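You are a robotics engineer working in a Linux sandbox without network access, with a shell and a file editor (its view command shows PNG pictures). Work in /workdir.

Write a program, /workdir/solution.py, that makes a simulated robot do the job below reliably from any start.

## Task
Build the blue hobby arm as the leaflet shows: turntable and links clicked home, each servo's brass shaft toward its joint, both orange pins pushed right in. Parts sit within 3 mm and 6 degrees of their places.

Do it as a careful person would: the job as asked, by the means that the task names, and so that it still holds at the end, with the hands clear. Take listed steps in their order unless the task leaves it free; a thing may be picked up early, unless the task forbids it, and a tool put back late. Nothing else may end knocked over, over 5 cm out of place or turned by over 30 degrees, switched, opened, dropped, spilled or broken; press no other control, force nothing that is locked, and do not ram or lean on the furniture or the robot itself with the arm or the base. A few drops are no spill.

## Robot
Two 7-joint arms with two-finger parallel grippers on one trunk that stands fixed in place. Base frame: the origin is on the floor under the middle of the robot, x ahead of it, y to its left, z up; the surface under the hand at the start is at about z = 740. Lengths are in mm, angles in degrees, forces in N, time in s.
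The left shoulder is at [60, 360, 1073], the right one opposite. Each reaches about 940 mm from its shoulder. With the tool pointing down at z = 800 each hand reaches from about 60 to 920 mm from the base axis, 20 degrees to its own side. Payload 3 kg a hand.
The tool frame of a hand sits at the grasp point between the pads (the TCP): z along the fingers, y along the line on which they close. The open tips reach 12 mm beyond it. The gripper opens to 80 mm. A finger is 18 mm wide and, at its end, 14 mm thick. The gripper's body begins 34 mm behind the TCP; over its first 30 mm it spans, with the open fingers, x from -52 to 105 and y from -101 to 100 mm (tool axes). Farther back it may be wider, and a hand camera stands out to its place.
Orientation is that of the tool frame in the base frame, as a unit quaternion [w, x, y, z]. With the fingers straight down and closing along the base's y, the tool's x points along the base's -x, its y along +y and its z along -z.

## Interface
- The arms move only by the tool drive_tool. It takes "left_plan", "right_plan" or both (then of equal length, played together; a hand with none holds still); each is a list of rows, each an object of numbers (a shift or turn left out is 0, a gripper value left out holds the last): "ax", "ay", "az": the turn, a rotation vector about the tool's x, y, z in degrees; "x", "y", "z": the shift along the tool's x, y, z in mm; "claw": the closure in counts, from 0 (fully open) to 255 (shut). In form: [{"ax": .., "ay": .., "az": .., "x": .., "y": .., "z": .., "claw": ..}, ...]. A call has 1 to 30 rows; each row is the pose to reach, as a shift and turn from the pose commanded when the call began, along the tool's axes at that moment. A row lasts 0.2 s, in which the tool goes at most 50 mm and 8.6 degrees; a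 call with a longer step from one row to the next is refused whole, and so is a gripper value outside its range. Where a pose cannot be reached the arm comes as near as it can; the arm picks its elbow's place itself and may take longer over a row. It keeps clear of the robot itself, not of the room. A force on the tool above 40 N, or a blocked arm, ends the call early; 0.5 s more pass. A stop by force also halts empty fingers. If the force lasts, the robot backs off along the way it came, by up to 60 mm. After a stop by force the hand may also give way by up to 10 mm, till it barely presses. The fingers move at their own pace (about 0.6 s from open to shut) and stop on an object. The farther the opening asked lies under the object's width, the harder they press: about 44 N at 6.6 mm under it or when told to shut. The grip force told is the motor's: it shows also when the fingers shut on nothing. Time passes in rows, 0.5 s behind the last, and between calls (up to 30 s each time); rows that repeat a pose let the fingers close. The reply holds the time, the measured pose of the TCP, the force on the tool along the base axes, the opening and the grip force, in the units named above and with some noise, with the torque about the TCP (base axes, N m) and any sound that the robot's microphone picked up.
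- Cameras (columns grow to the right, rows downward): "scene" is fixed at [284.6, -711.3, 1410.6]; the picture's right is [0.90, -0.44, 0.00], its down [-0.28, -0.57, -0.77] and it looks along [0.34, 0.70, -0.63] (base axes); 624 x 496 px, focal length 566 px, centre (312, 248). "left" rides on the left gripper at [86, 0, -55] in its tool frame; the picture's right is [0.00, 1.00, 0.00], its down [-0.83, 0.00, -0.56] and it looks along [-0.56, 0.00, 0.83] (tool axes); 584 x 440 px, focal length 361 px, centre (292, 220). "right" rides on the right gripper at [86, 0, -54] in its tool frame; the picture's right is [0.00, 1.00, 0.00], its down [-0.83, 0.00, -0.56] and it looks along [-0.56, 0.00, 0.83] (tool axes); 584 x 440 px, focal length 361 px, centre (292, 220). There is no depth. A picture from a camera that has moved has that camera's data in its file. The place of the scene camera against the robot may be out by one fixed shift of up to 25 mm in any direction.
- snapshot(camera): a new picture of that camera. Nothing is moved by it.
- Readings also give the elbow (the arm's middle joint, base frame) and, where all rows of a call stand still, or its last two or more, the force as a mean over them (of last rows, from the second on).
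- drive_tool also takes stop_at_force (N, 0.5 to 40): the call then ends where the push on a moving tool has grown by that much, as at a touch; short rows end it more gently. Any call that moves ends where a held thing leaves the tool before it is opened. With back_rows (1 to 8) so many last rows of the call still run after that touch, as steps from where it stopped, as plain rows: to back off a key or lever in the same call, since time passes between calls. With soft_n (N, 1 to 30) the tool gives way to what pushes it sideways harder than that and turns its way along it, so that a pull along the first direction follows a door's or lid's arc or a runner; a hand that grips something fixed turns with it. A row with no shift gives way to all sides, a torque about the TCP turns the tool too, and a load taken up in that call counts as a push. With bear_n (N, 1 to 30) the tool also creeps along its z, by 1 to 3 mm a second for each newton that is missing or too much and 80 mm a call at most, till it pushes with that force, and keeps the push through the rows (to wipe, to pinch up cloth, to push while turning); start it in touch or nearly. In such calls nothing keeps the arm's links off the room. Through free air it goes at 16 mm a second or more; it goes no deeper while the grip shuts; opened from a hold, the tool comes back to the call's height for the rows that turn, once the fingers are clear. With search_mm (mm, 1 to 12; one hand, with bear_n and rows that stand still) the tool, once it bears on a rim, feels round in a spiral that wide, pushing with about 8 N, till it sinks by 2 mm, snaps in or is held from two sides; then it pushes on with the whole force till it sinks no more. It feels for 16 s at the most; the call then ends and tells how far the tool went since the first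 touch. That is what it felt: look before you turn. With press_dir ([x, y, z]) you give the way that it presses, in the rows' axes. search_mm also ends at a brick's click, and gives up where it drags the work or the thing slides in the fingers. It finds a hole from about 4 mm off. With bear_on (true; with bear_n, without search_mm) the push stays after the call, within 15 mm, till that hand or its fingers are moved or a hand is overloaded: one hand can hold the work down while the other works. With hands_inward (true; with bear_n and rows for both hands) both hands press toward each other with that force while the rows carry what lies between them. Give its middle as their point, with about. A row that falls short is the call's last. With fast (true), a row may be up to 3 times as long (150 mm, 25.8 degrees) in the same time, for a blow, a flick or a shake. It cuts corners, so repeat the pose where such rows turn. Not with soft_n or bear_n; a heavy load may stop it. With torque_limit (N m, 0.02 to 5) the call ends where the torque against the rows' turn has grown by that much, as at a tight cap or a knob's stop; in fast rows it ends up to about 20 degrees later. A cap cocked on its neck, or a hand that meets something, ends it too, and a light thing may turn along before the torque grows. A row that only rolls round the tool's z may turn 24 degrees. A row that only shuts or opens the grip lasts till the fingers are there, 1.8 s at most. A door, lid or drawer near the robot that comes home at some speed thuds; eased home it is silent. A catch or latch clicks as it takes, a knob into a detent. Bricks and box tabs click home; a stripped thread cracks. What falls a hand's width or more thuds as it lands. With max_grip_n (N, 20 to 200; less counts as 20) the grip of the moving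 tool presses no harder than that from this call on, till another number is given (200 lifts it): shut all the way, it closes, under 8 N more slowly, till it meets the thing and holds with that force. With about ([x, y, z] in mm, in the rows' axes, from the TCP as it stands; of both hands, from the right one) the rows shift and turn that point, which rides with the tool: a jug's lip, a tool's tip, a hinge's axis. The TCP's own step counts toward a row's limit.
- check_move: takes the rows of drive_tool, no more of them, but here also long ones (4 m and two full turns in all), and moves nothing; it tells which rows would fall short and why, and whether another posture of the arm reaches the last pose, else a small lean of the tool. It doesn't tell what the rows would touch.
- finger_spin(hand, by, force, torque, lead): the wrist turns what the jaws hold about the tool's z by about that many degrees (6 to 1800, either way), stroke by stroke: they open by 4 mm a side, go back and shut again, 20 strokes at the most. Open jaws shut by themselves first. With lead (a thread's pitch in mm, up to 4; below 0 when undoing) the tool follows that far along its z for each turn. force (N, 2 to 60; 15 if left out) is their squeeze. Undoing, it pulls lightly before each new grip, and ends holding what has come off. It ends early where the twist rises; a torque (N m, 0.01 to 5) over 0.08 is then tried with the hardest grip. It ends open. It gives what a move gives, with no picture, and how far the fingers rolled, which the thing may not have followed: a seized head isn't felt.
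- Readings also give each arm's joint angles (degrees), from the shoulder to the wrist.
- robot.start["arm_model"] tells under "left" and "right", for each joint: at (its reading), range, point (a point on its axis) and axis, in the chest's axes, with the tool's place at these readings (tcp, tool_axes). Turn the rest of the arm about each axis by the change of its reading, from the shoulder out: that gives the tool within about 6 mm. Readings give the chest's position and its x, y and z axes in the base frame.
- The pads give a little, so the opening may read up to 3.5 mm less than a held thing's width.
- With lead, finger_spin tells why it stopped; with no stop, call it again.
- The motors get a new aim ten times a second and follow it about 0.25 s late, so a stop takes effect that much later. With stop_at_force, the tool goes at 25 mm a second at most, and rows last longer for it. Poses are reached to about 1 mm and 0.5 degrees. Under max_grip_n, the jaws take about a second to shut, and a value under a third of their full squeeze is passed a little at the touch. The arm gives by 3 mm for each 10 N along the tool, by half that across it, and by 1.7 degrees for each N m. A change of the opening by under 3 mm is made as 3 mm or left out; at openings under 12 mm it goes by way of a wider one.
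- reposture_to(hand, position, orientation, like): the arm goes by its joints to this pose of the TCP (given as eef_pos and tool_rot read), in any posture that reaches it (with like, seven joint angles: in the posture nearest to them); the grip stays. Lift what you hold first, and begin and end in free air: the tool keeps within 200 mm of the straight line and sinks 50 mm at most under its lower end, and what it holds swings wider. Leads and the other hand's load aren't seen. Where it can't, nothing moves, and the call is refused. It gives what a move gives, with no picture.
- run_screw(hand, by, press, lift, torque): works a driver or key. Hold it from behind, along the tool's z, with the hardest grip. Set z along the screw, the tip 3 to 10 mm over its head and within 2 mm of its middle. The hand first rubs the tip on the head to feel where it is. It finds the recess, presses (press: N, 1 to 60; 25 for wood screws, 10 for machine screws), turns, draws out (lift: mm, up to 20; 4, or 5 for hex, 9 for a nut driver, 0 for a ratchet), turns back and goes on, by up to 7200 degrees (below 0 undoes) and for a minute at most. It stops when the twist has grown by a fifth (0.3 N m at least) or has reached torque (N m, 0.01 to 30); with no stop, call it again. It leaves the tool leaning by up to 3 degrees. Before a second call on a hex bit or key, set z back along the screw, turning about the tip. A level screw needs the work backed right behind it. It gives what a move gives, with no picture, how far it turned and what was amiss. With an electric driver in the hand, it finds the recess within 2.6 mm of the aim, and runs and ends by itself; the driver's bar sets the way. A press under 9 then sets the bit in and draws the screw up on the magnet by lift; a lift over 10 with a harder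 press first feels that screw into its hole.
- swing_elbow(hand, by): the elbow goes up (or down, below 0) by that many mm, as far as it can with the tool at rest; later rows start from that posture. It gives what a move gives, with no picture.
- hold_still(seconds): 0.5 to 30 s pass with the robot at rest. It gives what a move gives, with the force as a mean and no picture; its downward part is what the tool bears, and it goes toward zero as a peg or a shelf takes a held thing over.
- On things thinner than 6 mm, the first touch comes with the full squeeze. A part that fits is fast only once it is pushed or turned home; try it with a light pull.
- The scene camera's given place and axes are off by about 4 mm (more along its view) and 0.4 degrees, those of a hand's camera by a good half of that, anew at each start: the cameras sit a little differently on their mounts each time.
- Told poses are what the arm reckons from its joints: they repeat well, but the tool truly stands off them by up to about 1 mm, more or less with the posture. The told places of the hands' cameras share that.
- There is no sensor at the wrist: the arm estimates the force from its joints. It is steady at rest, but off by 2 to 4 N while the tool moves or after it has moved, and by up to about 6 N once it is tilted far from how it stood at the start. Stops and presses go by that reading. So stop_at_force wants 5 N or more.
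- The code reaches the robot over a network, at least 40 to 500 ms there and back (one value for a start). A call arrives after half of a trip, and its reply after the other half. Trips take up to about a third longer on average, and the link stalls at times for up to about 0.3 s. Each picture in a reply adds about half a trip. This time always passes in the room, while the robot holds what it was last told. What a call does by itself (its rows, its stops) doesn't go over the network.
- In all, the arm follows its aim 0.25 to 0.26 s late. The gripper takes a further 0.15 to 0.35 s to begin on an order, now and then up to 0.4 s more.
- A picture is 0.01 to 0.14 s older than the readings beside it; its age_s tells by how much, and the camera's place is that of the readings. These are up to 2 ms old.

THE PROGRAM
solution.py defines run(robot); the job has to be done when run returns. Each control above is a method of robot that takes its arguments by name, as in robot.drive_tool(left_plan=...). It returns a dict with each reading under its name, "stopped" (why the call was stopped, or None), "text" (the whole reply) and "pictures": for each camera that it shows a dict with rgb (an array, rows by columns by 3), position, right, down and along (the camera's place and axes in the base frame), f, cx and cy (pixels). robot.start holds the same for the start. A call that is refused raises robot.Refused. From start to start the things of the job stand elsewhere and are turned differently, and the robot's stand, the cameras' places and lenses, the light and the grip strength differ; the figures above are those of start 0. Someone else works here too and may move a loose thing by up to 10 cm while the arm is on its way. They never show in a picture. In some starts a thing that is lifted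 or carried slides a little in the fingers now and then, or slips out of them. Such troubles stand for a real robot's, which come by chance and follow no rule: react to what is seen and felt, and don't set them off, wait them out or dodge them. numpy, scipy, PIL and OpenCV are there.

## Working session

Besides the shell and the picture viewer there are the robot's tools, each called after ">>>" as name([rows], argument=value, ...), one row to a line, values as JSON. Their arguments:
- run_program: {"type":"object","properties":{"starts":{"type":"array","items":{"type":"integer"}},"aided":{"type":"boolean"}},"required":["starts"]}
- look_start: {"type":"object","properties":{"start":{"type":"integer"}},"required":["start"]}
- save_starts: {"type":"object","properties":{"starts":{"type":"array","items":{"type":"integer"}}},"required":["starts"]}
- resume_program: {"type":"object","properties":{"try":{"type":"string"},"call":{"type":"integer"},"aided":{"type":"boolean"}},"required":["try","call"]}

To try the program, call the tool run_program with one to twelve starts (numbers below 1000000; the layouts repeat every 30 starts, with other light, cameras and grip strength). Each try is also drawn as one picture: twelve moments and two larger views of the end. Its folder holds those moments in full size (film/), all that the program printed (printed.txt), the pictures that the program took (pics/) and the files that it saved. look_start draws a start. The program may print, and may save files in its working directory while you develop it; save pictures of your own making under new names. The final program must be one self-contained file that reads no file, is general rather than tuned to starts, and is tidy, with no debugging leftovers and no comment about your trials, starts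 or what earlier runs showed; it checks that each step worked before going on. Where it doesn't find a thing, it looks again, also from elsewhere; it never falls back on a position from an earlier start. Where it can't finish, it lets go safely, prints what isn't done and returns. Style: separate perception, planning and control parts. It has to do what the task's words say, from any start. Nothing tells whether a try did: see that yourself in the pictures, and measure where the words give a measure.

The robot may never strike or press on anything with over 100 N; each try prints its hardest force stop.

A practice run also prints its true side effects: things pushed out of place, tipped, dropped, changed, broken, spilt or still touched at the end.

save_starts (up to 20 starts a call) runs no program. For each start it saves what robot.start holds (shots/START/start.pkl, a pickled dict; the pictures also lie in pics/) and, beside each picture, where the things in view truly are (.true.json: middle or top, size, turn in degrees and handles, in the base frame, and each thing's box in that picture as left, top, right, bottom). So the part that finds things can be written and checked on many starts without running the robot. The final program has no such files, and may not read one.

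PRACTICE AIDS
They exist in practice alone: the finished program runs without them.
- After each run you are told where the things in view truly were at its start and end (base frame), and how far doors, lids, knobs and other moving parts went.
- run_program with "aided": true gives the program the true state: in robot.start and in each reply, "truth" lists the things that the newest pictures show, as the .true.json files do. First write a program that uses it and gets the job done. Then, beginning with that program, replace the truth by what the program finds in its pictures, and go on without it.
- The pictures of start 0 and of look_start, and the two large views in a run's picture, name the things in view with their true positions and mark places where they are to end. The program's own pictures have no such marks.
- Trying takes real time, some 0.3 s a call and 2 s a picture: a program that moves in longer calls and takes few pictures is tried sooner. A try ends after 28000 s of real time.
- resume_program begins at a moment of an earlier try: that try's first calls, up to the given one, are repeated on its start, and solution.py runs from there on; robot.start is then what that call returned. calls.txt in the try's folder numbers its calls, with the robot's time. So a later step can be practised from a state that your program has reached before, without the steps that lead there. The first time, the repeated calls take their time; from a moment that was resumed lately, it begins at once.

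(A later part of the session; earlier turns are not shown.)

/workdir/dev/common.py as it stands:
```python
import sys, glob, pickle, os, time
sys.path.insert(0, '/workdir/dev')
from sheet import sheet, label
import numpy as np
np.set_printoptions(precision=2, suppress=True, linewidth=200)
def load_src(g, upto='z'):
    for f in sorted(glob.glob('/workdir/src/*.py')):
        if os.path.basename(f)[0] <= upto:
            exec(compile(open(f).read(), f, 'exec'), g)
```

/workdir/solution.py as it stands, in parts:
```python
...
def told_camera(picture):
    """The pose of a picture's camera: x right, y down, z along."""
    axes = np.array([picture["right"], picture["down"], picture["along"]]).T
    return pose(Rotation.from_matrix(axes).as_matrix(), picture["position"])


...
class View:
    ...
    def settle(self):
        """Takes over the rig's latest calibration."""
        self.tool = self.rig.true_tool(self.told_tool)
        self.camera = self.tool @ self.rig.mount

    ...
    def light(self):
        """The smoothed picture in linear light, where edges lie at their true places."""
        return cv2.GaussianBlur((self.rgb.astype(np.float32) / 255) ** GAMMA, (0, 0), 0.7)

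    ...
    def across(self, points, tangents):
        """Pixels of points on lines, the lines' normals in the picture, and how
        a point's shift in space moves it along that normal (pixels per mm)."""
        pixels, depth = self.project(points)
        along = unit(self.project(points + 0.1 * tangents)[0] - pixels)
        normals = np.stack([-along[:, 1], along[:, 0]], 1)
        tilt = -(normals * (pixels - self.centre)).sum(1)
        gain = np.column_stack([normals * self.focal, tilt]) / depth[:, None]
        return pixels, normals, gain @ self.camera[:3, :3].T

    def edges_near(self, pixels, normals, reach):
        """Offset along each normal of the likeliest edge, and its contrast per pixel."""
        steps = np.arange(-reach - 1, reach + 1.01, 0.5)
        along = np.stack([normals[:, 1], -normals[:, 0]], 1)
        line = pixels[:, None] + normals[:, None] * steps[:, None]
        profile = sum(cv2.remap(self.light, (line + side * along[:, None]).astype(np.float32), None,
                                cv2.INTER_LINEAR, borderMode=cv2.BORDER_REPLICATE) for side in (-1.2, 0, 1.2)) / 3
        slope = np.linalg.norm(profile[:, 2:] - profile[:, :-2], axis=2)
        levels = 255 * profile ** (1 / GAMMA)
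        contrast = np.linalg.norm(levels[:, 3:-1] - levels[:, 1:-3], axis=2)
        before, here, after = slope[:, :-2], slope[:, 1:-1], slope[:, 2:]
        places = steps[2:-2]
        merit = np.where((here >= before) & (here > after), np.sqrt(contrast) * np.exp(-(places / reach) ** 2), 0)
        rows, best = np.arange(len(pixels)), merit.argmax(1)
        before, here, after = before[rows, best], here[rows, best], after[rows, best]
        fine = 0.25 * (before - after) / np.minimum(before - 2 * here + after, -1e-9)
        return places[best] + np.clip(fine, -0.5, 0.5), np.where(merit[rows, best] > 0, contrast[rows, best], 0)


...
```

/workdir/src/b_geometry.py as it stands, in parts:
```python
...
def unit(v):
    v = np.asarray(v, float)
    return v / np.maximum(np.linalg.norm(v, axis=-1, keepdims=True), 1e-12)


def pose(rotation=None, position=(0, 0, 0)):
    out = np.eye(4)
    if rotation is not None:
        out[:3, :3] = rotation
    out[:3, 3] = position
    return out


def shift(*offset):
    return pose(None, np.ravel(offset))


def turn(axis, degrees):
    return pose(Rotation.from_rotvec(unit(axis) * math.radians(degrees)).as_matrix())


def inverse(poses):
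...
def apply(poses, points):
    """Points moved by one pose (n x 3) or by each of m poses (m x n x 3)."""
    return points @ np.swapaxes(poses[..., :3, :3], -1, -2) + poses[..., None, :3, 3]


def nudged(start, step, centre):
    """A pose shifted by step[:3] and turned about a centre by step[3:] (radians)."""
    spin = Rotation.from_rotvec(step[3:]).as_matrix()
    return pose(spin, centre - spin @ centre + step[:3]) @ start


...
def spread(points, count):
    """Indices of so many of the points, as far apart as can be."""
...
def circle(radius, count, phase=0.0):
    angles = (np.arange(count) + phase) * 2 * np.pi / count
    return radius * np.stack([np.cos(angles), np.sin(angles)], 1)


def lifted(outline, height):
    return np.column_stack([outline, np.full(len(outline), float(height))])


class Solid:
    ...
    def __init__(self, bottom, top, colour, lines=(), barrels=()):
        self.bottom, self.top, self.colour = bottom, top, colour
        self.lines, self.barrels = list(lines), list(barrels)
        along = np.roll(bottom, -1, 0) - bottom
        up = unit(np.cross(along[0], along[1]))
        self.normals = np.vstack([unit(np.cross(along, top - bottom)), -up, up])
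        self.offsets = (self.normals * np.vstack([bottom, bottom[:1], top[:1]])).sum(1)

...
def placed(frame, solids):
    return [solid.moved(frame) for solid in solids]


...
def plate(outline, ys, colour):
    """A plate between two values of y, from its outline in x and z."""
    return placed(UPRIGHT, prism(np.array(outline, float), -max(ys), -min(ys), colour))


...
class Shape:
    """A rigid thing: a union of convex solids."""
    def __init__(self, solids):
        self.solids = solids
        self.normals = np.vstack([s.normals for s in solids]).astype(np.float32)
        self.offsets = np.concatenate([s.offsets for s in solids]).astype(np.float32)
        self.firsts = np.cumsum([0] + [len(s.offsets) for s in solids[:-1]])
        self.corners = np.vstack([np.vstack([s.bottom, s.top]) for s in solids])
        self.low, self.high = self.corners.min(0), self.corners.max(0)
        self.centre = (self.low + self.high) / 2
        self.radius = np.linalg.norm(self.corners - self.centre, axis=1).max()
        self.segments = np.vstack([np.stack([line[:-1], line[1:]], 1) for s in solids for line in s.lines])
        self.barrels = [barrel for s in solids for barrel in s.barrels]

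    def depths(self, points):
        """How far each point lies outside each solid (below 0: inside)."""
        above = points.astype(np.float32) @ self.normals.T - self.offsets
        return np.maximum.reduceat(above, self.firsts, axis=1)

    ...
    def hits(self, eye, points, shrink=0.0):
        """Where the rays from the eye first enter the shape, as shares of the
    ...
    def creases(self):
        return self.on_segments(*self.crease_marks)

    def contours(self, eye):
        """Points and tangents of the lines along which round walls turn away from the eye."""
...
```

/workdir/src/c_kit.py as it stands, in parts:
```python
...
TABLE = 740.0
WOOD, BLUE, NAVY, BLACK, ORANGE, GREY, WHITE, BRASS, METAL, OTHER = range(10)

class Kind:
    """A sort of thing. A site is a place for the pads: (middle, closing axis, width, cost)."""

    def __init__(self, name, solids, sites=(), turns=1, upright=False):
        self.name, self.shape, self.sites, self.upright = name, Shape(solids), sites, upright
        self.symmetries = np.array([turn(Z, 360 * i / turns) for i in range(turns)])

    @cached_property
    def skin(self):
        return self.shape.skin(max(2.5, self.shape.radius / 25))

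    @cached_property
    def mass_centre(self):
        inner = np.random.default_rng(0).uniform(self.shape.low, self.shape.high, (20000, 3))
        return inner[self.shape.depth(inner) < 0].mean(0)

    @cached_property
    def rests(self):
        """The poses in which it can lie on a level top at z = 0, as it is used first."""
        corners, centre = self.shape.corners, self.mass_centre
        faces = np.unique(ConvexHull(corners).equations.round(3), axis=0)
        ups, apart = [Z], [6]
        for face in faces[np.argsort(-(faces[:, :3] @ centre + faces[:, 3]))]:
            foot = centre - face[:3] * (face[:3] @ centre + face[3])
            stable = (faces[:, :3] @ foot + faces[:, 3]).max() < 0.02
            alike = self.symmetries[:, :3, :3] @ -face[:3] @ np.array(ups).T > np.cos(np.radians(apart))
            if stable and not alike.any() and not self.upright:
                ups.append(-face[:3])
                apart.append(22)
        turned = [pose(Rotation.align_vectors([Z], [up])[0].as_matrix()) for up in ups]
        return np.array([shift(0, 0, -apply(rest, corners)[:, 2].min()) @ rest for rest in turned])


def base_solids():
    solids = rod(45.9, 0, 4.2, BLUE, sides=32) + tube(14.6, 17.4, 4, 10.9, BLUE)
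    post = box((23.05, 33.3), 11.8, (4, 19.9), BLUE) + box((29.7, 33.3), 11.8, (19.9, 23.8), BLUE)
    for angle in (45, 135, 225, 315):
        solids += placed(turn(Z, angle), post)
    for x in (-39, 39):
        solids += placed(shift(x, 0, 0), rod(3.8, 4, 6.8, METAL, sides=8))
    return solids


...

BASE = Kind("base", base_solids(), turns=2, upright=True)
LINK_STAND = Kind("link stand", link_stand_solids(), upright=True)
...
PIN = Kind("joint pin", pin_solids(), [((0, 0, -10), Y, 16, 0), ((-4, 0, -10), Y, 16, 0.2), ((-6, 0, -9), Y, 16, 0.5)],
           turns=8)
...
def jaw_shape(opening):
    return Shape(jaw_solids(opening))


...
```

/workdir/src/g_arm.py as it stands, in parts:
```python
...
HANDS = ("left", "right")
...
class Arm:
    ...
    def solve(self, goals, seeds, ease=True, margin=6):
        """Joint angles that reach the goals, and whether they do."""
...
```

View /workdir/m.png

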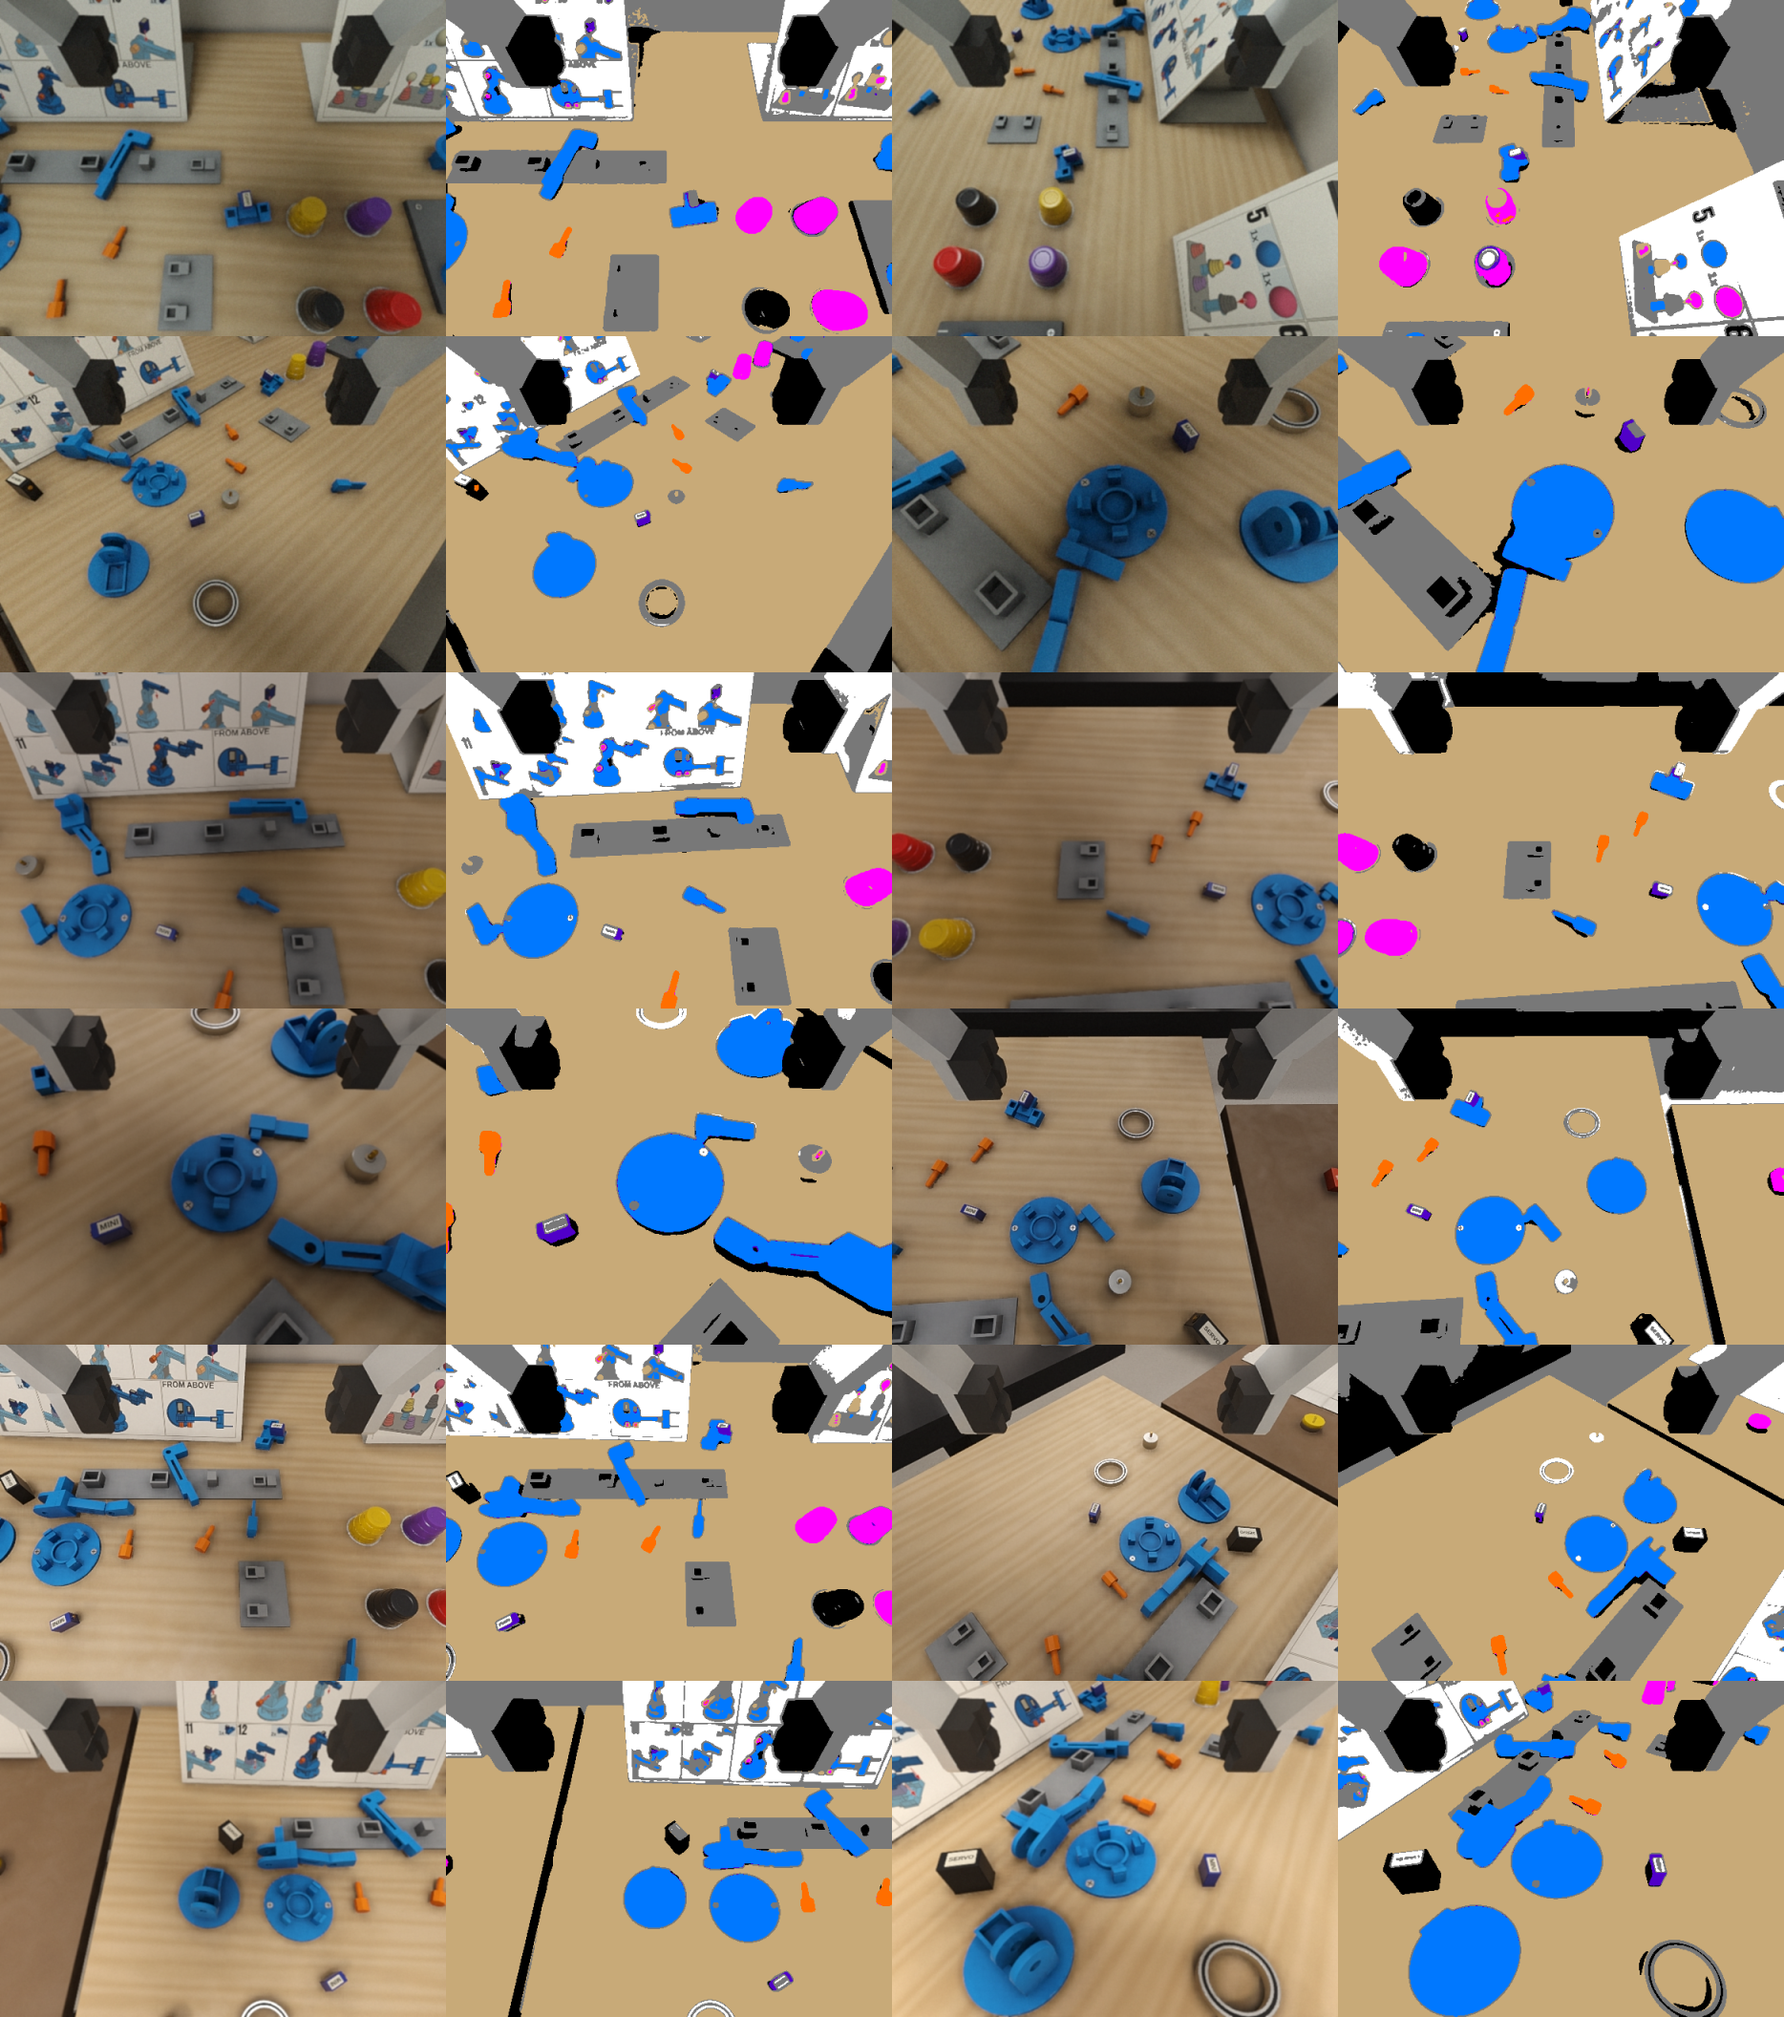

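```bash
cd /workdir && python - <<'E'
s=open('src/c_kit.py').read()
a=s.index('class Kind:'); b=s.index('def base_solids')
s=s[:a]+'''class Kind:
    """A sort of thing. A site is a place for the pads: (middle, closing axis, width, cost)."""

    def __init__(self, name, solids, sites=(), turns=1, upright=False):
        self.name, self.shape, self.sites, self.upright = name, Shape(solids), sites, upright
        self.symmetries = np.array([turn(Z, 360 * i / turns) for i in range(turns)])

    @cached_property
    def skin(self):
        return self.shape.skin(max(2.5, self.shape.radius / 25))

    @cached_property
    def mass_centre(self):
        inner = np.random.default_rng(0).uniform(self.shape.low, self.shape.high, (20000, 3))
        return inner[self.shape.depth(inner) < 0].mean(0)

    def laid(self, ups):
        """Poses on a level top at z = 0 with these directions up, less those that are alike."""
        kept = []
        for up, apart in ups:
            if all((self.symmetries[:, :3, :3] @ up @ old).max() < math.cos(math.radians(min(apart, spacing)))
                   for old, spacing in kept):
                kept.append((up, apart))
        turned = [pose(Rotation.align_vectors([Z], [up])[0].as_matrix()) for up, _ in kept]
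        return np.array([shift(0, 0, -apply(rest, self.shape.corners)[:, 2].min()) @ rest for rest in turned])

    @cached_property
    def rests(self):
        """The poses in which it lies still on a level top."""
        centre, ups = self.mass_centre, []
        faces = np.unique(ConvexHull(self.shape.corners).equations.round(3), axis=0)
        for face in faces[np.argsort(-(faces[:, :3] @ centre + faces[:, 3]))]:
            foot = centre - face[:3] * (face[:3] @ centre + face[3])
            if (faces[:, :3] @ foot + faces[:, 3]).max() < 0.02:
                ups.append((unit(-face[:3]), 22))
        return self.laid(ups)

    @cached_property
    def leanings(self):
        """The poses in which to look for it: as it is used, lying still, or leaning on something."""
        if self.upright:
            return self.laid([(Z, 6)])
        ups = [(Z, 6)] + [(rest[2, :3], 9) for rest in self.rests]
        return self.laid(ups + [(up, 9) for up in sphere(60 + round(1.5 * self.shape.radius))])

    def apart(self, a, b):
        """How far the shape's corners lie apart at the most, between a pose and each of some others."""
        corners = self.shape.low + (self.shape.high - self.shape.low) * np.array(list(np.ndindex(2, 2, 2)))
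        moved = apply(b, corners)[..., None, :, :] - apply(a @ self.symmetries, corners)
        return np.linalg.norm(moved, axis=-1).max(-1).min(-1)


class Thing:
    """One thing of a kind, at a pose."""

    def __init__(self, kind, where):
        self.kind, self.pose = kind, where

    @property
    def body(self):
        return self.kind.shape, self.pose

    @property
    def centre(self):
        return apply(self.pose, self.kind.shape.centre)


'''+s[b:]
s=s.replace('''BASE = Kind("base"''','''def leaflet_solids():
    """A sheet that leans back, along y, on a prop."""
    return placed(turn(Z, 90), plate([(0, 0), (193, 0), (135, 265)], (-210, 210), WHITE))


LEAFLET = Kind("leaflet", leaflet_solids(), upright=True)
BASE = Kind("base"''')
open('src/c_kit.py','w').write(s)
s=open('src/b_geometry.py').read()
s=s.replace('''    """Points moved by one pose (n x 3) or by each of m poses (m x n x 3)."""
    return points @ np.swapaxes(poses[..., :3, :3], -1, -2) + poses[..., None, :3, 3]
''','''    """One point or n points, moved by one pose or by each of several."""
    places = poses[..., :3, 3] if points.ndim == 1 else poses[..., None, :3, 3]
    return points @ np.swapaxes(poses[..., :3, :3], -1, -2) + places
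''')
s=s.replace('''def nudged(start, step, centre):
    """A pose shifted by step[:3] and turned about a centre by step[3:] (radians)."""
    spin = Rotation.from_rotvec(step[3:]).as_matrix()
    return pose(spin, centre - spin @ centre + step[:3]) @ start
''','''def nudged(start, steps, centre):
    """Poses shifted by the first three numbers of a step and turned about a centre by the rest (radians)."""
    spins = Rotation.from_rotvec(steps[..., 3:].reshape(-1, 3)).as_matrix().reshape(steps.shape[:-1] + (3, 3))
    places = centre + steps[..., :3] + (spins @ (start[..., :3, 3] - centre)[..., None])[..., 0]
    out = np.tile(np.eye(4), places.shape[:-1] + (1, 1))
    out[..., :3, :3], out[..., :3, 3] = spins @ start[..., :3, :3], places
    return out


def step_between(a, b, centre):
    """The step that nudges pose a to pose b."""
    move = b @ inverse(a)
    return np.concatenate([apply(move, centre) - centre, Rotation.from_matrix(move[:3, :3]).as_rotvec()])
''')
s=s.replace('''def lifted(outline''','''def sphere(count):
    """Evenly spread directions."""
    heights, angles = 1 - (2 * np.arange(count) + 1) / count, np.arange(count) * np.pi * (3 - math.sqrt(5))
    radii = np.sqrt(1 - heights ** 2)
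    return np.stack([radii * np.cos(angles), radii * np.sin(angles), heights], 1)


def lifted(outline''')
open('src/b_geometry.py','w').write(s)
E
cat > src/d_view.py <<'E'


# ============================================================ PERCEPTION

GAMMA = 2.2


def told_camera(picture):
    """The pose of a picture's camera: x right, y down, z along."""
    axes = np.array([picture["right"], picture["down"], picture["along"]]).T
    return pose(Rotation.from_matrix(axes).as_matrix(), picture["position"])


def wood_colour(pictures):
    """The table's colour in one camera's pictures."""
    pixels = np.vstack([picture[::4, ::4].reshape(-1, 3) for picture in pictures]).astype(float)
    red, green, blue = pixels.T
    return np.median(pixels[(red > 1.2 * blue) & (red < 1.4 * green) & (red > 60)], 0)


def widened(mask, pixels):
    size = 2 * round(pixels) + 1
    return cv2.dilate(mask.astype(np.uint8), cv2.getStructuringElement(cv2.MORPH_ELLIPSE, (size, size))) > 0


class Rig:
    """What is known of one hand: how its camera sits and shows the table's
    colour, and how far its arm's readings are off."""

    def __init__(self, told_mount):
        self.told_mount, self.mount, self.offset, self.wood = told_mount, told_mount.copy(), np.zeros(3), None

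    def true_tool(self, told):
        return shift(-self.offset) @ told


class View:
    """One picture of a hand's camera. The screens are the bodies of the robot and its load that may be in it."""

    def __init__(self, picture, rig, opening, screens=()):
        self.rgb, self.focal, self.rig, self.opening = picture["rgb"], picture["f"], rig, round(opening)
        self.centre = np.array([picture["cx"], picture["cy"]]) - 0.5
        self.height, self.width = self.rgb.shape[:2]
        self.told_tool, self.screens = told_camera(picture) @ inverse(rig.told_mount), list(screens)
        self.settle()

    def settle(self):
        """Takes over the rig's latest calibration."""
        self.tool = self.rig.true_tool(self.told_tool)
        self.camera = self.tool @ self.rig.mount

    @property
    def eye(self):
        return self.camera[:3, 3]

    @property
    def jaws(self):
        return jaw_shape(self.opening), self.tool

    @cached_property
    def light(self):
        """The smoothed picture in linear light, where edges lie at their true places."""
        return cv2.GaussianBlur((self.rgb.astype(np.float32) / 255) ** GAMMA, (0, 0), 0.7)

    @cached_property
    def colours(self):
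        """The colour class of every pixel, judged against the table's colour."""
        logs = np.log(cv2.GaussianBlur(self.rgb.astype(np.float32), (0, 0), 0.8) + 6) - np.log(self.rig.wood + 6)
        red, blue, level = logs[..., 0] - logs[..., 1], logs[..., 2] - logs[..., 1], logs[..., 1]
        rules = [(BLUE, (red < -0.38) & (blue > 0.3)), (NAVY, (blue > 0.5) & (red < 0.1)),
                 (ORANGE, (red > 0.2) & (red < 0.9) & (blue < -0.3)), (OTHER, (np.abs(red) > 0.38) | (blue > 0.5)),
                 (BRASS, blue < -0.28), (BLACK, level < -0.85), (WOOD, red - blue > -0.19), (WHITE, level > 0.1)]
        return np.select([rule for _, rule in rules], [colour for colour, _ in rules], GREY).astype(np.uint8)

    @cached_property
    def clear(self):
        """The pixels that the robot does not hide."""
        return ~widened(self.silhouette([self.jaws] + self.screens), 7)

    @cached_property
    def scale(self):
        """The size of every pixel near the table; 0 where its ray does not go down."""
        pixels = np.stack(np.meshgrid(np.arange(self.width), np.arange(self.height)), -1)
        sinking = -self.rays(pixels)[..., 2].astype(np.float32)
        return np.where(sinking > 0.15, (self.eye[2] - TABLE - 10) / self.focal / np.maximum(sinking, 0.15), 0)

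    def project(self, points):
        local = (points - self.eye) @ self.camera[:3, :3]
        depth = np.maximum(local[..., 2], 1.0)
        return local[..., :2] / depth[..., None] * self.focal + self.centre, depth

    def rays(self, pixels):
        flat = (pixels - self.centre) / self.focal
        return np.concatenate([flat, np.ones(flat.shape[:-1] + (1,))], -1) @ self.camera[:3, :3].T

    def covers(self, pixels, border=0):
        return ((pixels[..., 0] >= border) & (pixels[..., 0] <= self.width - 1 - border)
                & (pixels[..., 1] >= border) & (pixels[..., 1] <= self.height - 1 - border))

    def at(self, image, pixels):
        columns, rows = np.clip(np.rint(pixels), 0, (self.width - 1, self.height - 1)).astype(int).T
        return image[rows, columns]

    def on_level(self, image, corner, cell, counts):
        """An image as it falls on a level grid with its first cell at the corner."""
        lens = np.array([[self.focal, 0, self.centre[0]], [0, self.focal, self.centre[1]], Z])
        mapping = lens @ self.camera[:3, :3].T @ np.array([cell * X, cell * Y, corner - self.eye]).T
        return cv2.warpPerspective(image, mapping, tuple(counts), flags=cv2.INTER_LINEAR | cv2.WARP_INVERSE_MAP)

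    def silhouette(self, bodies):
        mask = np.zeros((self.height, self.width), np.uint8)
        for shape, where in bodies:
            into_camera = inverse(self.camera) @ where
            for solid in shape.solids:
                corners = apply(into_camera, solid.corners)
                front, behind = corners[corners[:, 2] >= 10], corners[corners[:, 2] < 10]
                if len(front) and len(behind):
                    way = behind - front[:, None]
                    cuts = front[:, None] + way * (10 - front[:, None, 2:]) / way[..., 2:]
                    front = np.vstack([front, cuts.reshape(-1, 3)])
                if len(front):
                    pixels = front[:, :2] / front[:, 2:] * self.focal + self.centre
                    cv2.fillConvexPoly(mask, cv2.convexHull(np.rint(pixels * 4).astype(np.int32)), 1, shift=2)
        return mask > 0

    def shows(self, shape, where, points, bodies):
        """Which points on a shape (in its frame) are in the picture and hidden by nothing."""
        world = apply(where, points)
        seen = self.covers(self.project(world)[0], 3)
        for body, place, shrink in ([(shape, where, 0.15), (*self.jaws, -1.2)]
                                    + [(*screen, -1.5) for screen in self.screens] + [(*b, 0.1) for b in bodies]):
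            eye, local = apply(inverse(place), self.eye), apply(inverse(place), world[seen])
            way = unit(local - eye)
            near = np.linalg.norm(np.cross(body.centre - eye, way), axis=1) < body.radius + 2
            if near.any():
                seen[np.flatnonzero(seen)[near]] = body.hits(eye, local[near], shrink)[0] > 1
        return seen

    def lines(self, shape, where, bodies):
        """Points and tangents (in the shape's frame) of the lines that it shows in this picture."""
        eye = apply(inverse(where), self.eye)
        stride = max(1, round(1.8 * np.linalg.norm(eye - shape.centre) / self.focal))
        points, tangents = [np.vstack(pair)[::stride] for pair in zip(shape.creases, shape.contours(eye))]
        end_on = np.abs((unit(points - eye) * tangents).sum(1)) > 0.97
        seen = self.shows(shape, where, points, bodies) & ~end_on
        return points[seen], tangents[seen]

    def across(self, points, tangents):
        """Pixels of points on lines, the lines' normals in the picture, and how
        a point's shift in space moves it along that normal (pixels per mm)."""
        pixels, depth = self.project(points)
        along = unit(self.project(points + 0.1 * tangents)[0] - pixels)
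        normals = np.stack([-along[:, 1], along[:, 0]], 1)
        tilt = -(normals * (pixels - self.centre)).sum(1)
        gain = np.column_stack([normals * self.focal, tilt]) / depth[:, None]
        return pixels, normals, gain @ self.camera[:3, :3].T

    def edges_near(self, pixels, normals, reach):
        """Offset along each normal of the likeliest edge, and its contrast per pixel."""
        span = math.ceil(2 * reach) + 2
        steps = np.arange(-span, span + 1) / 2
        along = np.stack([normals[:, 1], -normals[:, 0]], 1)
        line = pixels[:, None] + normals[:, None] * steps[:, None]
        profile = sum(cv2.remap(self.light, (line + side * along[:, None]).astype(np.float32), None,
                                cv2.INTER_LINEAR, borderMode=cv2.BORDER_REPLICATE) for side in (-1.2, 0, 1.2)) / 3
        slope = np.linalg.norm(profile[:, 2:] - profile[:, :-2], axis=2)
        levels = 255 * profile ** (1 / GAMMA)
        contrast = np.linalg.norm(levels[:, 3:-1] - levels[:, 1:-3], axis=2)
        before, here, after = slope[:, :-2], slope[:, 1:-1], slope[:, 2:]
        places = steps[2:-2]
        merit = np.where((here >= before) & (here > after), np.sqrt(contrast) * np.exp(-(places / reach) ** 2), 0)
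        rows, best = np.arange(len(pixels)), merit.argmax(1)
        before, here, after = before[rows, best], here[rows, best], after[rows, best]
        fine = 0.25 * (before - after) / np.minimum(before - 2 * here + after, -1e-9)
        return places[best] + np.clip(fine, -0.5, 0.5), np.where(merit[rows, best] > 0, contrast[rows, best], 0)
E
python - <<'E'
s=open('/workdir/src/b_geometry.py').read()
s=s.replace("""        self.lines, self.barrels = list(lines), list(barrels)
        along""","""        self.lines, self.barrels, self.corners = list(lines), list(barrels), np.vstack([bottom, top])
        along""")
s=s.replace("np.vstack([np.vstack([s.bottom, s.top]) for s in solids])","np.vstack([s.corners for s in solids])")
open('/workdir/src/b_geometry.py','w').write(s)
E
cat > src/e_fit.py <<'E'


# How the pictures show each colour of the kit.
SHOWN_AS = {BLUE: (BLUE,), NAVY: (NAVY, BLACK), BLACK: (BLACK,), ORANGE: (ORANGE,), GREY: (GREY, WHITE, BLACK),
            WHITE: (WHITE, GREY), METAL: (WHITE, GREY)}
VIEW_WOBBLE = np.array([0.35] * 3 + [math.radians(0.12)] * 3)
FREE = np.array([30.0] * 3 + [0.5] * 3)
ON_TABLE = np.array([30, 30, 0.02, 1e-4, 1e-4, 0.5])


class Sighting:
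    """The lines of a thing in one view. The view may be off by a little: its wobble."""

    def __init__(self, view, kind, where, bodies):
        self.view, self.shape, self.wobble = view, kind.shape, np.zeros(6)
        self.points, self.tangents = view.lines(kind.shape, where, bodies)

    def match(self, where, reach):
        """Finds the picture's edges within reach (pixels) of the lines."""
        centre = apply(where, self.shape.centre)
        seen_at = nudged(where, self.wobble, centre)
        points = apply(seen_at, self.points)
        pixels, normals, gain = self.view.across(points, self.tangents @ seen_at[:3, :3].T)
        self.rates = np.hstack([gain, np.cross(points - centre, gain)])
        self.misses, self.contrast = self.view.edges_near(pixels, normals, reach)
        self.offsets = self.misses + self.rates @ self.wobble

    def equations(self, step, reach, wobble):
        """The robust normal equations for a step of the thing, with the wobble worked out."""
        self.misses = self.offsets - self.rates @ (step + self.wobble)
        weights = np.clip((self.contrast - 2) / 14, 0, 1) / (1 + (self.misses / (0.25 * reach)) ** 2) ** 2
        weighted = self.rates.T * (weights / (0.3 * reach + 0.4) ** 2)
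        normal, right = weighted @ self.rates, weighted @ self.offsets
        yielding = np.linalg.inv(normal + np.diag(wobble ** -2))
        self.wobble = yielding @ (right - normal @ step)
        return normal - normal @ yielding @ normal, right - normal @ yielding @ right

    def support(self):
        """The share of the lines that lie on an edge."""
        return np.mean(np.clip((self.contrast - 2) / 4, 0, 1) * np.exp(-(self.misses / 0.8) ** 2))


def sightings(kind, where, views, bodies):
    found = [Sighting(view, kind, where, bodies) for view in views]
    return [sighting for sighting in found if len(sighting.points) >= 12]


def refine(kind, guess, views, bodies, slack=None, reach=3.0, wobble=VIEW_WOBBLE):
    """The pose that lays a thing's lines on the pictures' edges, and how well they fit there.
    The slack is how far the guess may be off (six spreads or their covariance), the reach is in mm."""
    slack = (ON_TABLE if kind.upright else FREE) if slack is None else slack
    stiffness = np.diag(slack ** -2.0) if slack.ndim == 1 else np.linalg.inv(slack)
    where, seen, moved = guess, [], np.inf
    for share in (1, 0.7, 0.5, 0.35, 0.25, 0.15, 0):
        centre = apply(where, kind.shape.centre)
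        if moved > 1.2:
            seen, moved = sightings(kind, where, views, bodies), 0
        if not seen:
            return guess, 0.0
        reaches = [max(share * reach * s.view.focal / np.linalg.norm(centre - s.view.eye), 1.5) for s in seen]
        for sighting, pixels in zip(seen, reaches):
            sighting.match(where, pixels)
        step, back = np.zeros(6), step_between(where, guess, centre)
        for ease in (3, 1.5, 1):
            normals, rights = zip(*[s.equations(step, ease * pixels, wobble) for s, pixels in zip(seen, reaches)])
            step = np.linalg.solve(sum(normals) + stiffness, sum(rights) + stiffness @ back)
        where = nudged(where, step, centre)
        moved += np.linalg.norm(step[:3]) + np.linalg.norm(step[3:]) * kind.shape.radius
    return where, float(np.average([s.support() for s in seen], weights=[len(s.points) for s in seen]))


def likeness(kind, where, views, bodies):
    """The share of a thing's visible surface that has the right colour in the pictures."""
    points, normals, colours = [part[::max(1, len(kind.skin[0]) // 500)] for part in kind.skin]
    right, count = 0.0, 1e-6
    for view in views:
        facing = (unit(apply(inverse(where), view.eye) - points) * normals).sum(1)
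        telling = (facing > 0.2) & np.isin(colours, list(SHOWN_AS))
        telling &= (colours != METAL) | (normals @ where[2, :3] > 0.6)
        telling[telling] = view.shows(kind.shape, where, points[telling], bodies)
        shown = view.at(view.colours, view.project(apply(where, points[telling]))[0])
        for colour in set(colours[telling]):
            own = colours[telling] == colour
            right += facing[telling][own] @ np.isin(shown[own], SHOWN_AS[colour])
        count += facing[telling].sum()
    return right / count


def calibrate(base, views):
    """Finds how the cameras sit and how far the arms' readings are off, from views of the base."""
    rigs = list(dict.fromkeys(view.rig for view in views))
    rig_slack = np.array([2, 2, 4] + [math.radians(0.25)] * 3 + [0.6] * 3)
    stiffness = np.diag(np.concatenate([ON_TABLE] + [rig_slack] * len(rigs)) ** -2.0)
    for reach in (5, 4, 3, 2.5, 2, 1.5, 1, 0.6, 0):
        seen, maps, reaches = sightings(BASE, base.pose, views, []), [], []
        for sighting in seen:
            view, first = sighting.view, 6 + 9 * rigs.index(sighting.view.rig)
            axes, lever = view.camera[:3, :3], base.centre - view.eye
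            rates = np.eye(6, len(stiffness))
            rates[:3, first:first + 9] = np.hstack([-axes, -np.cross(axes.T, lever).T, np.eye(3)])
            rates[3:, first + 3:first + 6] = -axes
            maps.append(rates)
            reaches.append(max(reach * view.focal / np.linalg.norm(lever), 2))
            sighting.match(base.pose, reaches[-1])
        back = np.concatenate([np.zeros(6)] + [
            [*step_between(inverse(rig.told_mount), inverse(rig.mount), np.zeros(3)), *-rig.offset] for rig in rigs])
        step = np.zeros(len(stiffness))
        for ease in (3, 1.5, 1):
            normal, right = stiffness.copy(), stiffness @ back
            for sighting, rates, pixels in zip(seen, maps, reaches):
                own_normal, own_right = sighting.equations(rates @ step, ease * pixels, VIEW_WOBBLE)
                normal, right = normal + rates.T @ own_normal @ rates, right + rates.T @ own_right
            step = np.linalg.solve(normal, right)
        base.pose = nudged(base.pose, step[:6], base.centre)
        for rig, change in zip(rigs, step[6:].reshape(-1, 9)):
            rig.mount, rig.offset = rig.mount @ nudged(np.eye(4), change[:6], np.zeros(3)), rig.offset + change[6:]
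        for view in views:
            view.settle()
    return seen
E
cat > src/f_search.py <<'E'


class Template:
    """Points that a kind of thing fills, and points just beside it that it leaves empty."""

    def __init__(self, kind):
        points, normals, colours = kind.skin
        shape, known = kind.shape, np.isin(colours, list(SHOWN_AS))
        order = np.flatnonzero(known)[np.argsort(np.linalg.norm(points[known] - kind.mass_centre, axis=1))]
        chosen = order[spread(points[order], 110)]
        self.filled, self.normals = points[chosen] - 0.6 * normals[chosen], normals[chosen]
        self.mirrors = colours[chosen] == METAL
        self.gap = 3 + shape.radius / 20
        rims = shape.creases[0][spread(shape.creases[0], 140)]
        around = rims[:, None] + 1.4 * self.gap * sphere(60)
        room = np.minimum(shape.depths(around.reshape(-1, 3)).min(1).reshape(len(rims), -1), self.gap)
        outward = rims + 1.4 * self.gap * unit(np.maximum(room - 0.6 * self.gap, 0) @ sphere(60))
        self.empty = outward[shape.depth(outward) > 0.7 * self.gap][:70]
        self.colours = sorted({shown for colour in set(colours[known]) if np.mean(colours == colour) > 0.03
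                               for shown in SHOWN_AS[colour]})

    def weights(self, poses):
        """Shiny metal shows its own colour only where it faces up."""
        weights = np.where(self.mirrors & (poses[..., 2, :3] @ self.normals.T < 0.6), 0.01, 1)
        return weights / weights.sum(-1, keepdims=True)


template_of = lru_cache(None)(Template)


class Field:
    """How strongly some views deny, from 0 to 1, that an unknown thing of some colours fills a place."""

    def __init__(self, views, colours, bodies, low, high, cell):
        self.low, self.cell = np.array(low, float), cell
        counts = np.ceil((high - self.low) / cell).astype(int) + 1
        doubt = 0.06 * len(views)
        sums = np.tile(np.float32([0.5 * doubt, doubt]), (*counts[::-1], 1))
        for view in views:
            own = np.isin(view.colours, colours)
            distance = cv2.distanceTransform((~own).astype(np.uint8), cv2.DIST_L2, 3) * view.scale
            weight = np.where(view.colours == WOOD, 1, np.where(own, 1, 0.5)) * (view.clear & (view.scale > 0))
            weight[own & widened(view.silhouette(bodies), 2)] = 0
            votes = np.dstack([np.minimum(distance / (2.4 * cell), 1) * weight, weight]).astype(np.float32)
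            for level, layer in enumerate(sums):
                corner = self.low + level * cell * Z
                if corner[2] < view.eye[2] - 30:
                    layer += view.on_level(votes, corner, cell, counts[:2])
        self.values = np.ascontiguousarray(sums[..., 0] / sums[..., 1])

    def read(self, points):
        cells = np.moveaxis((points - self.low) / self.cell, -1, 0)[::-1]
        return ndimage.map_coordinates(self.values, cells, order=1, mode="nearest")

    @staticmethod
    def misfit(filled, weights, empty):
        return (filled * weights).sum(-1) + np.maximum(0.45 - empty, 0).mean(-1)

    def cost(self, template, poses):
        filled = apply(poses, template.filled)
        sunk = np.maximum(TABLE - filled[..., 2].min(-1), 0) / 20
        return sunk + self.misfit(self.read(filled), template.weights(poses), self.read(apply(poses, template.empty)))

    @lru_cache(None)
    def seeds(self, level):
        """The cells of a level that stand out most as filled."""
        layer = self.values[level]
        standing_out = (cv2.blur(layer, (15, 15)) - 2 * layer)[::2, ::2]
        rows, columns = np.nonzero(layer[::2, ::2] < 0.35)
        best = np.argsort(-standing_out[rows, columns])[:1200]
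        return 2 * (rows[best] * layer.shape[1] + columns[best])

    def sweep(self, kind):
        """Poses on the table, in all leanings and turns, each at its best places."""
        template, (levels, rows, columns) = template_of(kind), self.values.shape
        count = max(16, round(math.pi * kind.shape.radius / (1.6 * self.cell)))
        found, costs = [], []
        for leaning in kind.leanings:
            weights = template.weights(leaning)
            order = np.argsort(-weights, kind="stable")[:36]
            points, weights = np.vstack([template.filled[order], template.empty[:20]]), weights[order]
            anchor = apply(leaning, points[0])
            seeds = self.seeds(min(max(round(anchor[2] / self.cell), 0), levels - 1))
            for yaw in np.arange(count if len(seeds) else 0) * 360 / count:
                turned = turn(Z, yaw) @ shift(*-anchor[:2], 0) @ leaning
                cells = np.rint(apply(turned, points) / self.cell).astype(int)
                offsets = (np.clip(cells[:, 2], 0, levels - 1) * rows + cells[:, 1]) * columns + cells[:, 0]
                first = self.values.take(seeds[:, None] + offsets[:8], mode="clip").sum(1)
                likely = seeds[np.argsort(first)[:max(len(seeds) // 5, 40)]]
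                values = self.values.take(likely[:, None] + offsets, mode="clip")
                cost = self.misfit(values[:, :36], weights / weights.sum(), values[:, 36:])
                row, column = divmod(likely[cost.argmin()], columns)
                found.append(shift(self.low + self.cell * np.array([column, row, 0])) @ turned)
                costs.append(cost.min())
        return np.array(found).reshape(-1, 4, 4), np.array(costs)

    def settle(self, kind, poses):
        """Lets poses slide and turn to where they cost least."""
        template, everyone = template_of(kind), np.arange(len(poses))
        axes = np.diag([1, 1, 1] + [1.4 / kind.shape.radius] * 3)[[0, 1, 5] if kind.upright else range(6)]
        for size in np.geomspace(2 * self.cell, 0.2 * self.cell, 14):
            steps = size * np.vstack([np.zeros(6), axes, -axes])
            centres = apply(poses, kind.shape.centre)
            tries = nudged(poses[:, None], steps, centres[:, None])
            costs = self.cost(template, tries)
            gains = np.maximum(costs[:, :1] - costs, 0)
            joint = nudged(poses, gains / (gains.max(1, keepdims=True) + 1e-9) @ steps, centres)
            tries = np.concatenate([tries, joint[:, None]], 1)
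            costs = np.column_stack([costs, self.cost(template, joint)])
            poses = tries[everyone, costs.argmin(1)]
        return poses, costs.min(1)


def distinct(kind, poses, costs, count, apart):
    """The cheapest poses that lie so far apart, and their costs."""
    order, kept = np.argsort(costs)[:40 * count], []
    while len(order) and len(kept) < count:
        kept.append(order[0])
        order = order[kind.apart(poses[order[0]], poses[order]) > apart]
    return poses[kept], costs[kept]


def candidates(kind, views, bodies, low, high):
    """Poses inside an area of the table in which a thing would explain colours that the known bodies do not."""
    cell = max(2.5, kind.shape.radius / 40)
    height = kind.shape.high[2] if kind.upright else 2 * kind.shape.radius + 10
    colours = range(1, 10) if kind is LEAFLET else template_of(kind).colours
    field = Field(views, colours, bodies, (*low, TABLE), np.array([*high, TABLE + height]), cell)
    poses, costs = distinct(kind, *field.sweep(kind), 40, 3 * cell)
    if not len(poses):
        return poses, costs
    return distinct(kind, *field.settle(kind, poses), 6, 2.5 * cell)
E
cat > dev/p1.py <<'E'
from common import *
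load_src(globals())
def load(s,run='011'):
    d=pickle.load(open(f'../runs/{run}_start{s}/survey.pkl','rb'))
    rigs={h:Rig(d['mounts'][h]) for h in HANDS}
    for h in HANDS: rigs[h].wood=wood_colour([p['rgb'] for n,hh,p in d['views'] if hh==h and n=='survey'])
    views=[View(p,rigs[h],80) for n,h,p in d['views']]
    truth={}
    for t in d['truth']: truth[(t['name'],tuple(t['centre']))]=t
    return d,rigs,views,list(truth.values())
def draw(view,things,sc=1,bodies=None):
    im=cv2.resize(view.rgb,None,fx=sc,fy=sc,interpolation=cv2.INTER_CUBIC)
    for t in things:
        p,_=view.lines(t.kind.shape,t.pose,[o.body for o in things if o is not t])
        for u,v in ((view.project(apply(t.pose,p))[0]+.5)*sc-.5): cv2.circle(im,(round(u),round(v)),0,(255,0,0) if t.kind is not PIN else (0,255,0),-1)
    return im
if __name__=='__main__':
  for s in map(int,sys.argv[1:]):
    d,rigs,views,truth=load(s)
    t0=time.time()
    P,C=candidates(BASE,[v for v,(n,_,_) in zip(views,d['views']) if n=='survey'],[],(300,-500),(950,400))
    print(s,'t',time.time()-t0,[(p[:3,3].round(),round(math.degrees(math.atan2(p[1,0],p[0,0]))),round(c,2)) for p,c in zip(P,C)])
    base=Thing(BASE,pose(turn(Z,-90)[:3,:3],P[0][:3,3])); t0=time.time()
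    seen=calibrate(base,views)
    print(time.time()-t0,base.pose[:3,3],math.degrees(math.atan2(base.pose[1,0],base.pose[0,0])),np.array([x.support() for x in seen]))
    print('wob',np.array([x.wobble for x in seen]).std(0)*[1,1,1,57,57,57])
    for h,r in rigs.items(): print(h,step_between(np.eye(4),inverse(r.told_mount)@r.mount,np.zeros(3))*[1,1,1,57.3,57.3,57.3],r.offset)
E
cd dev && python p1.py 0 19 29
```

```text
0 t 0.8016648292541504 [(array([670.,  19., 740.]), -84, np.float64(0.29)), (array([670.,  19., 740.]), -91, np.float64(0.29)), (array([671.,  18., 740.]), -127, np.float64(0.3)), (array([669.,  19., 740.]), -38, np.float64(0.3)), (array([670.,  18., 740.]), -164, np.float64(0.3)), (array([671.,  18., 740.]), -169, np.float64(0.3))]
1.2336349487304688 [669.97  15.82 740.  ] -89.92743430632011 [0.82 0.82 0.76 0.75 0.78 0.83 0.86 0.81 0.75 0.8  0.68 0.7  0.76 0.69 0.68 0.84 0.78 0.8  0.8  0.72 0.75]
wob [0.17 0.15 0.13 0.02 0.01 0.01]
left [-1.48  1.81  4.52 -0.13 -0.21  0.03] [-0.27  0.75 -0.25]
right [ 0.16 -0.66 -0.57  0.05 -0.26  0.01] [ 0.27 -0.75  0.07]
19 t 0.8173894882202148 [(array([622., 117., 740.]), -63, np.float64(0.32)), (array([622., 118., 740.]), -87, np.float64(0.33)), (array([623., 117., 740.]), -100, np.float64(0.33)), (array([623., 115., 740.]), 75, np.float64(0.33)), (array([621., 116., 740.]), -25, np.float64(0.33)), (array([622., 115., 740.]), 88, np.float64(0.33))]
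0.7608292102813721 [620.52 114.94 740.  ] -89.92921690412996 [0.73 0.74 0.65 0.62 0.66 0.75 0.76 0.68 0.68 0.7  0.69 0.87 0.67 0.69 0.7  0.7  0.76 0.75 0.69 0.74]
wob [0.2  0.19 0.16 0.02 0.02 0.01]
left [ 0.84 -1.52 -3.86 -0.03  0.22 -0.26] [ 0.34  0.76 -0.35]
right [0.39 0.02 2.91 0.14 0.11 0.05] [-0.34 -0.76  0.02]
29 t 0.5551574230194092 [(array([624., -84., 740.]), 116, np.float64(0.34)), (array([624., -85., 740.]), 110, np.float64(0.34)), (array([623., -83., 740.]), -33, np.float64(0.34)), (array([623., -85., 740.]), 62, np.float64(0.34)), (array([623., -85., 740.]), 72, np.float64(0.34)), (array([622., -85., 740.]), 56, np.float64(0.34))]
0.7911016941070557 [620.18 -84.64 740.  ] -89.91266018370949 [0.73 0.74 0.66 0.65 0.65 0.71 0.8  0.76 0.76 0.67 0.72 0.79 0.74 0.78 0.68 0.61 0.72 0.63 0.77 0.78 0.68 0.74]
wob [0.12 0.11 0.1  0.01 0.01 0.01]
left [ 2.34 -1.18 -3.65  0.13  0.08  0.07] [-0.12 -0.07  0.  ]
right [ 2.21 -0.54  7.33 -0.06  0.12  0.1 ] [ 0.12  0.07 -0.06]
```

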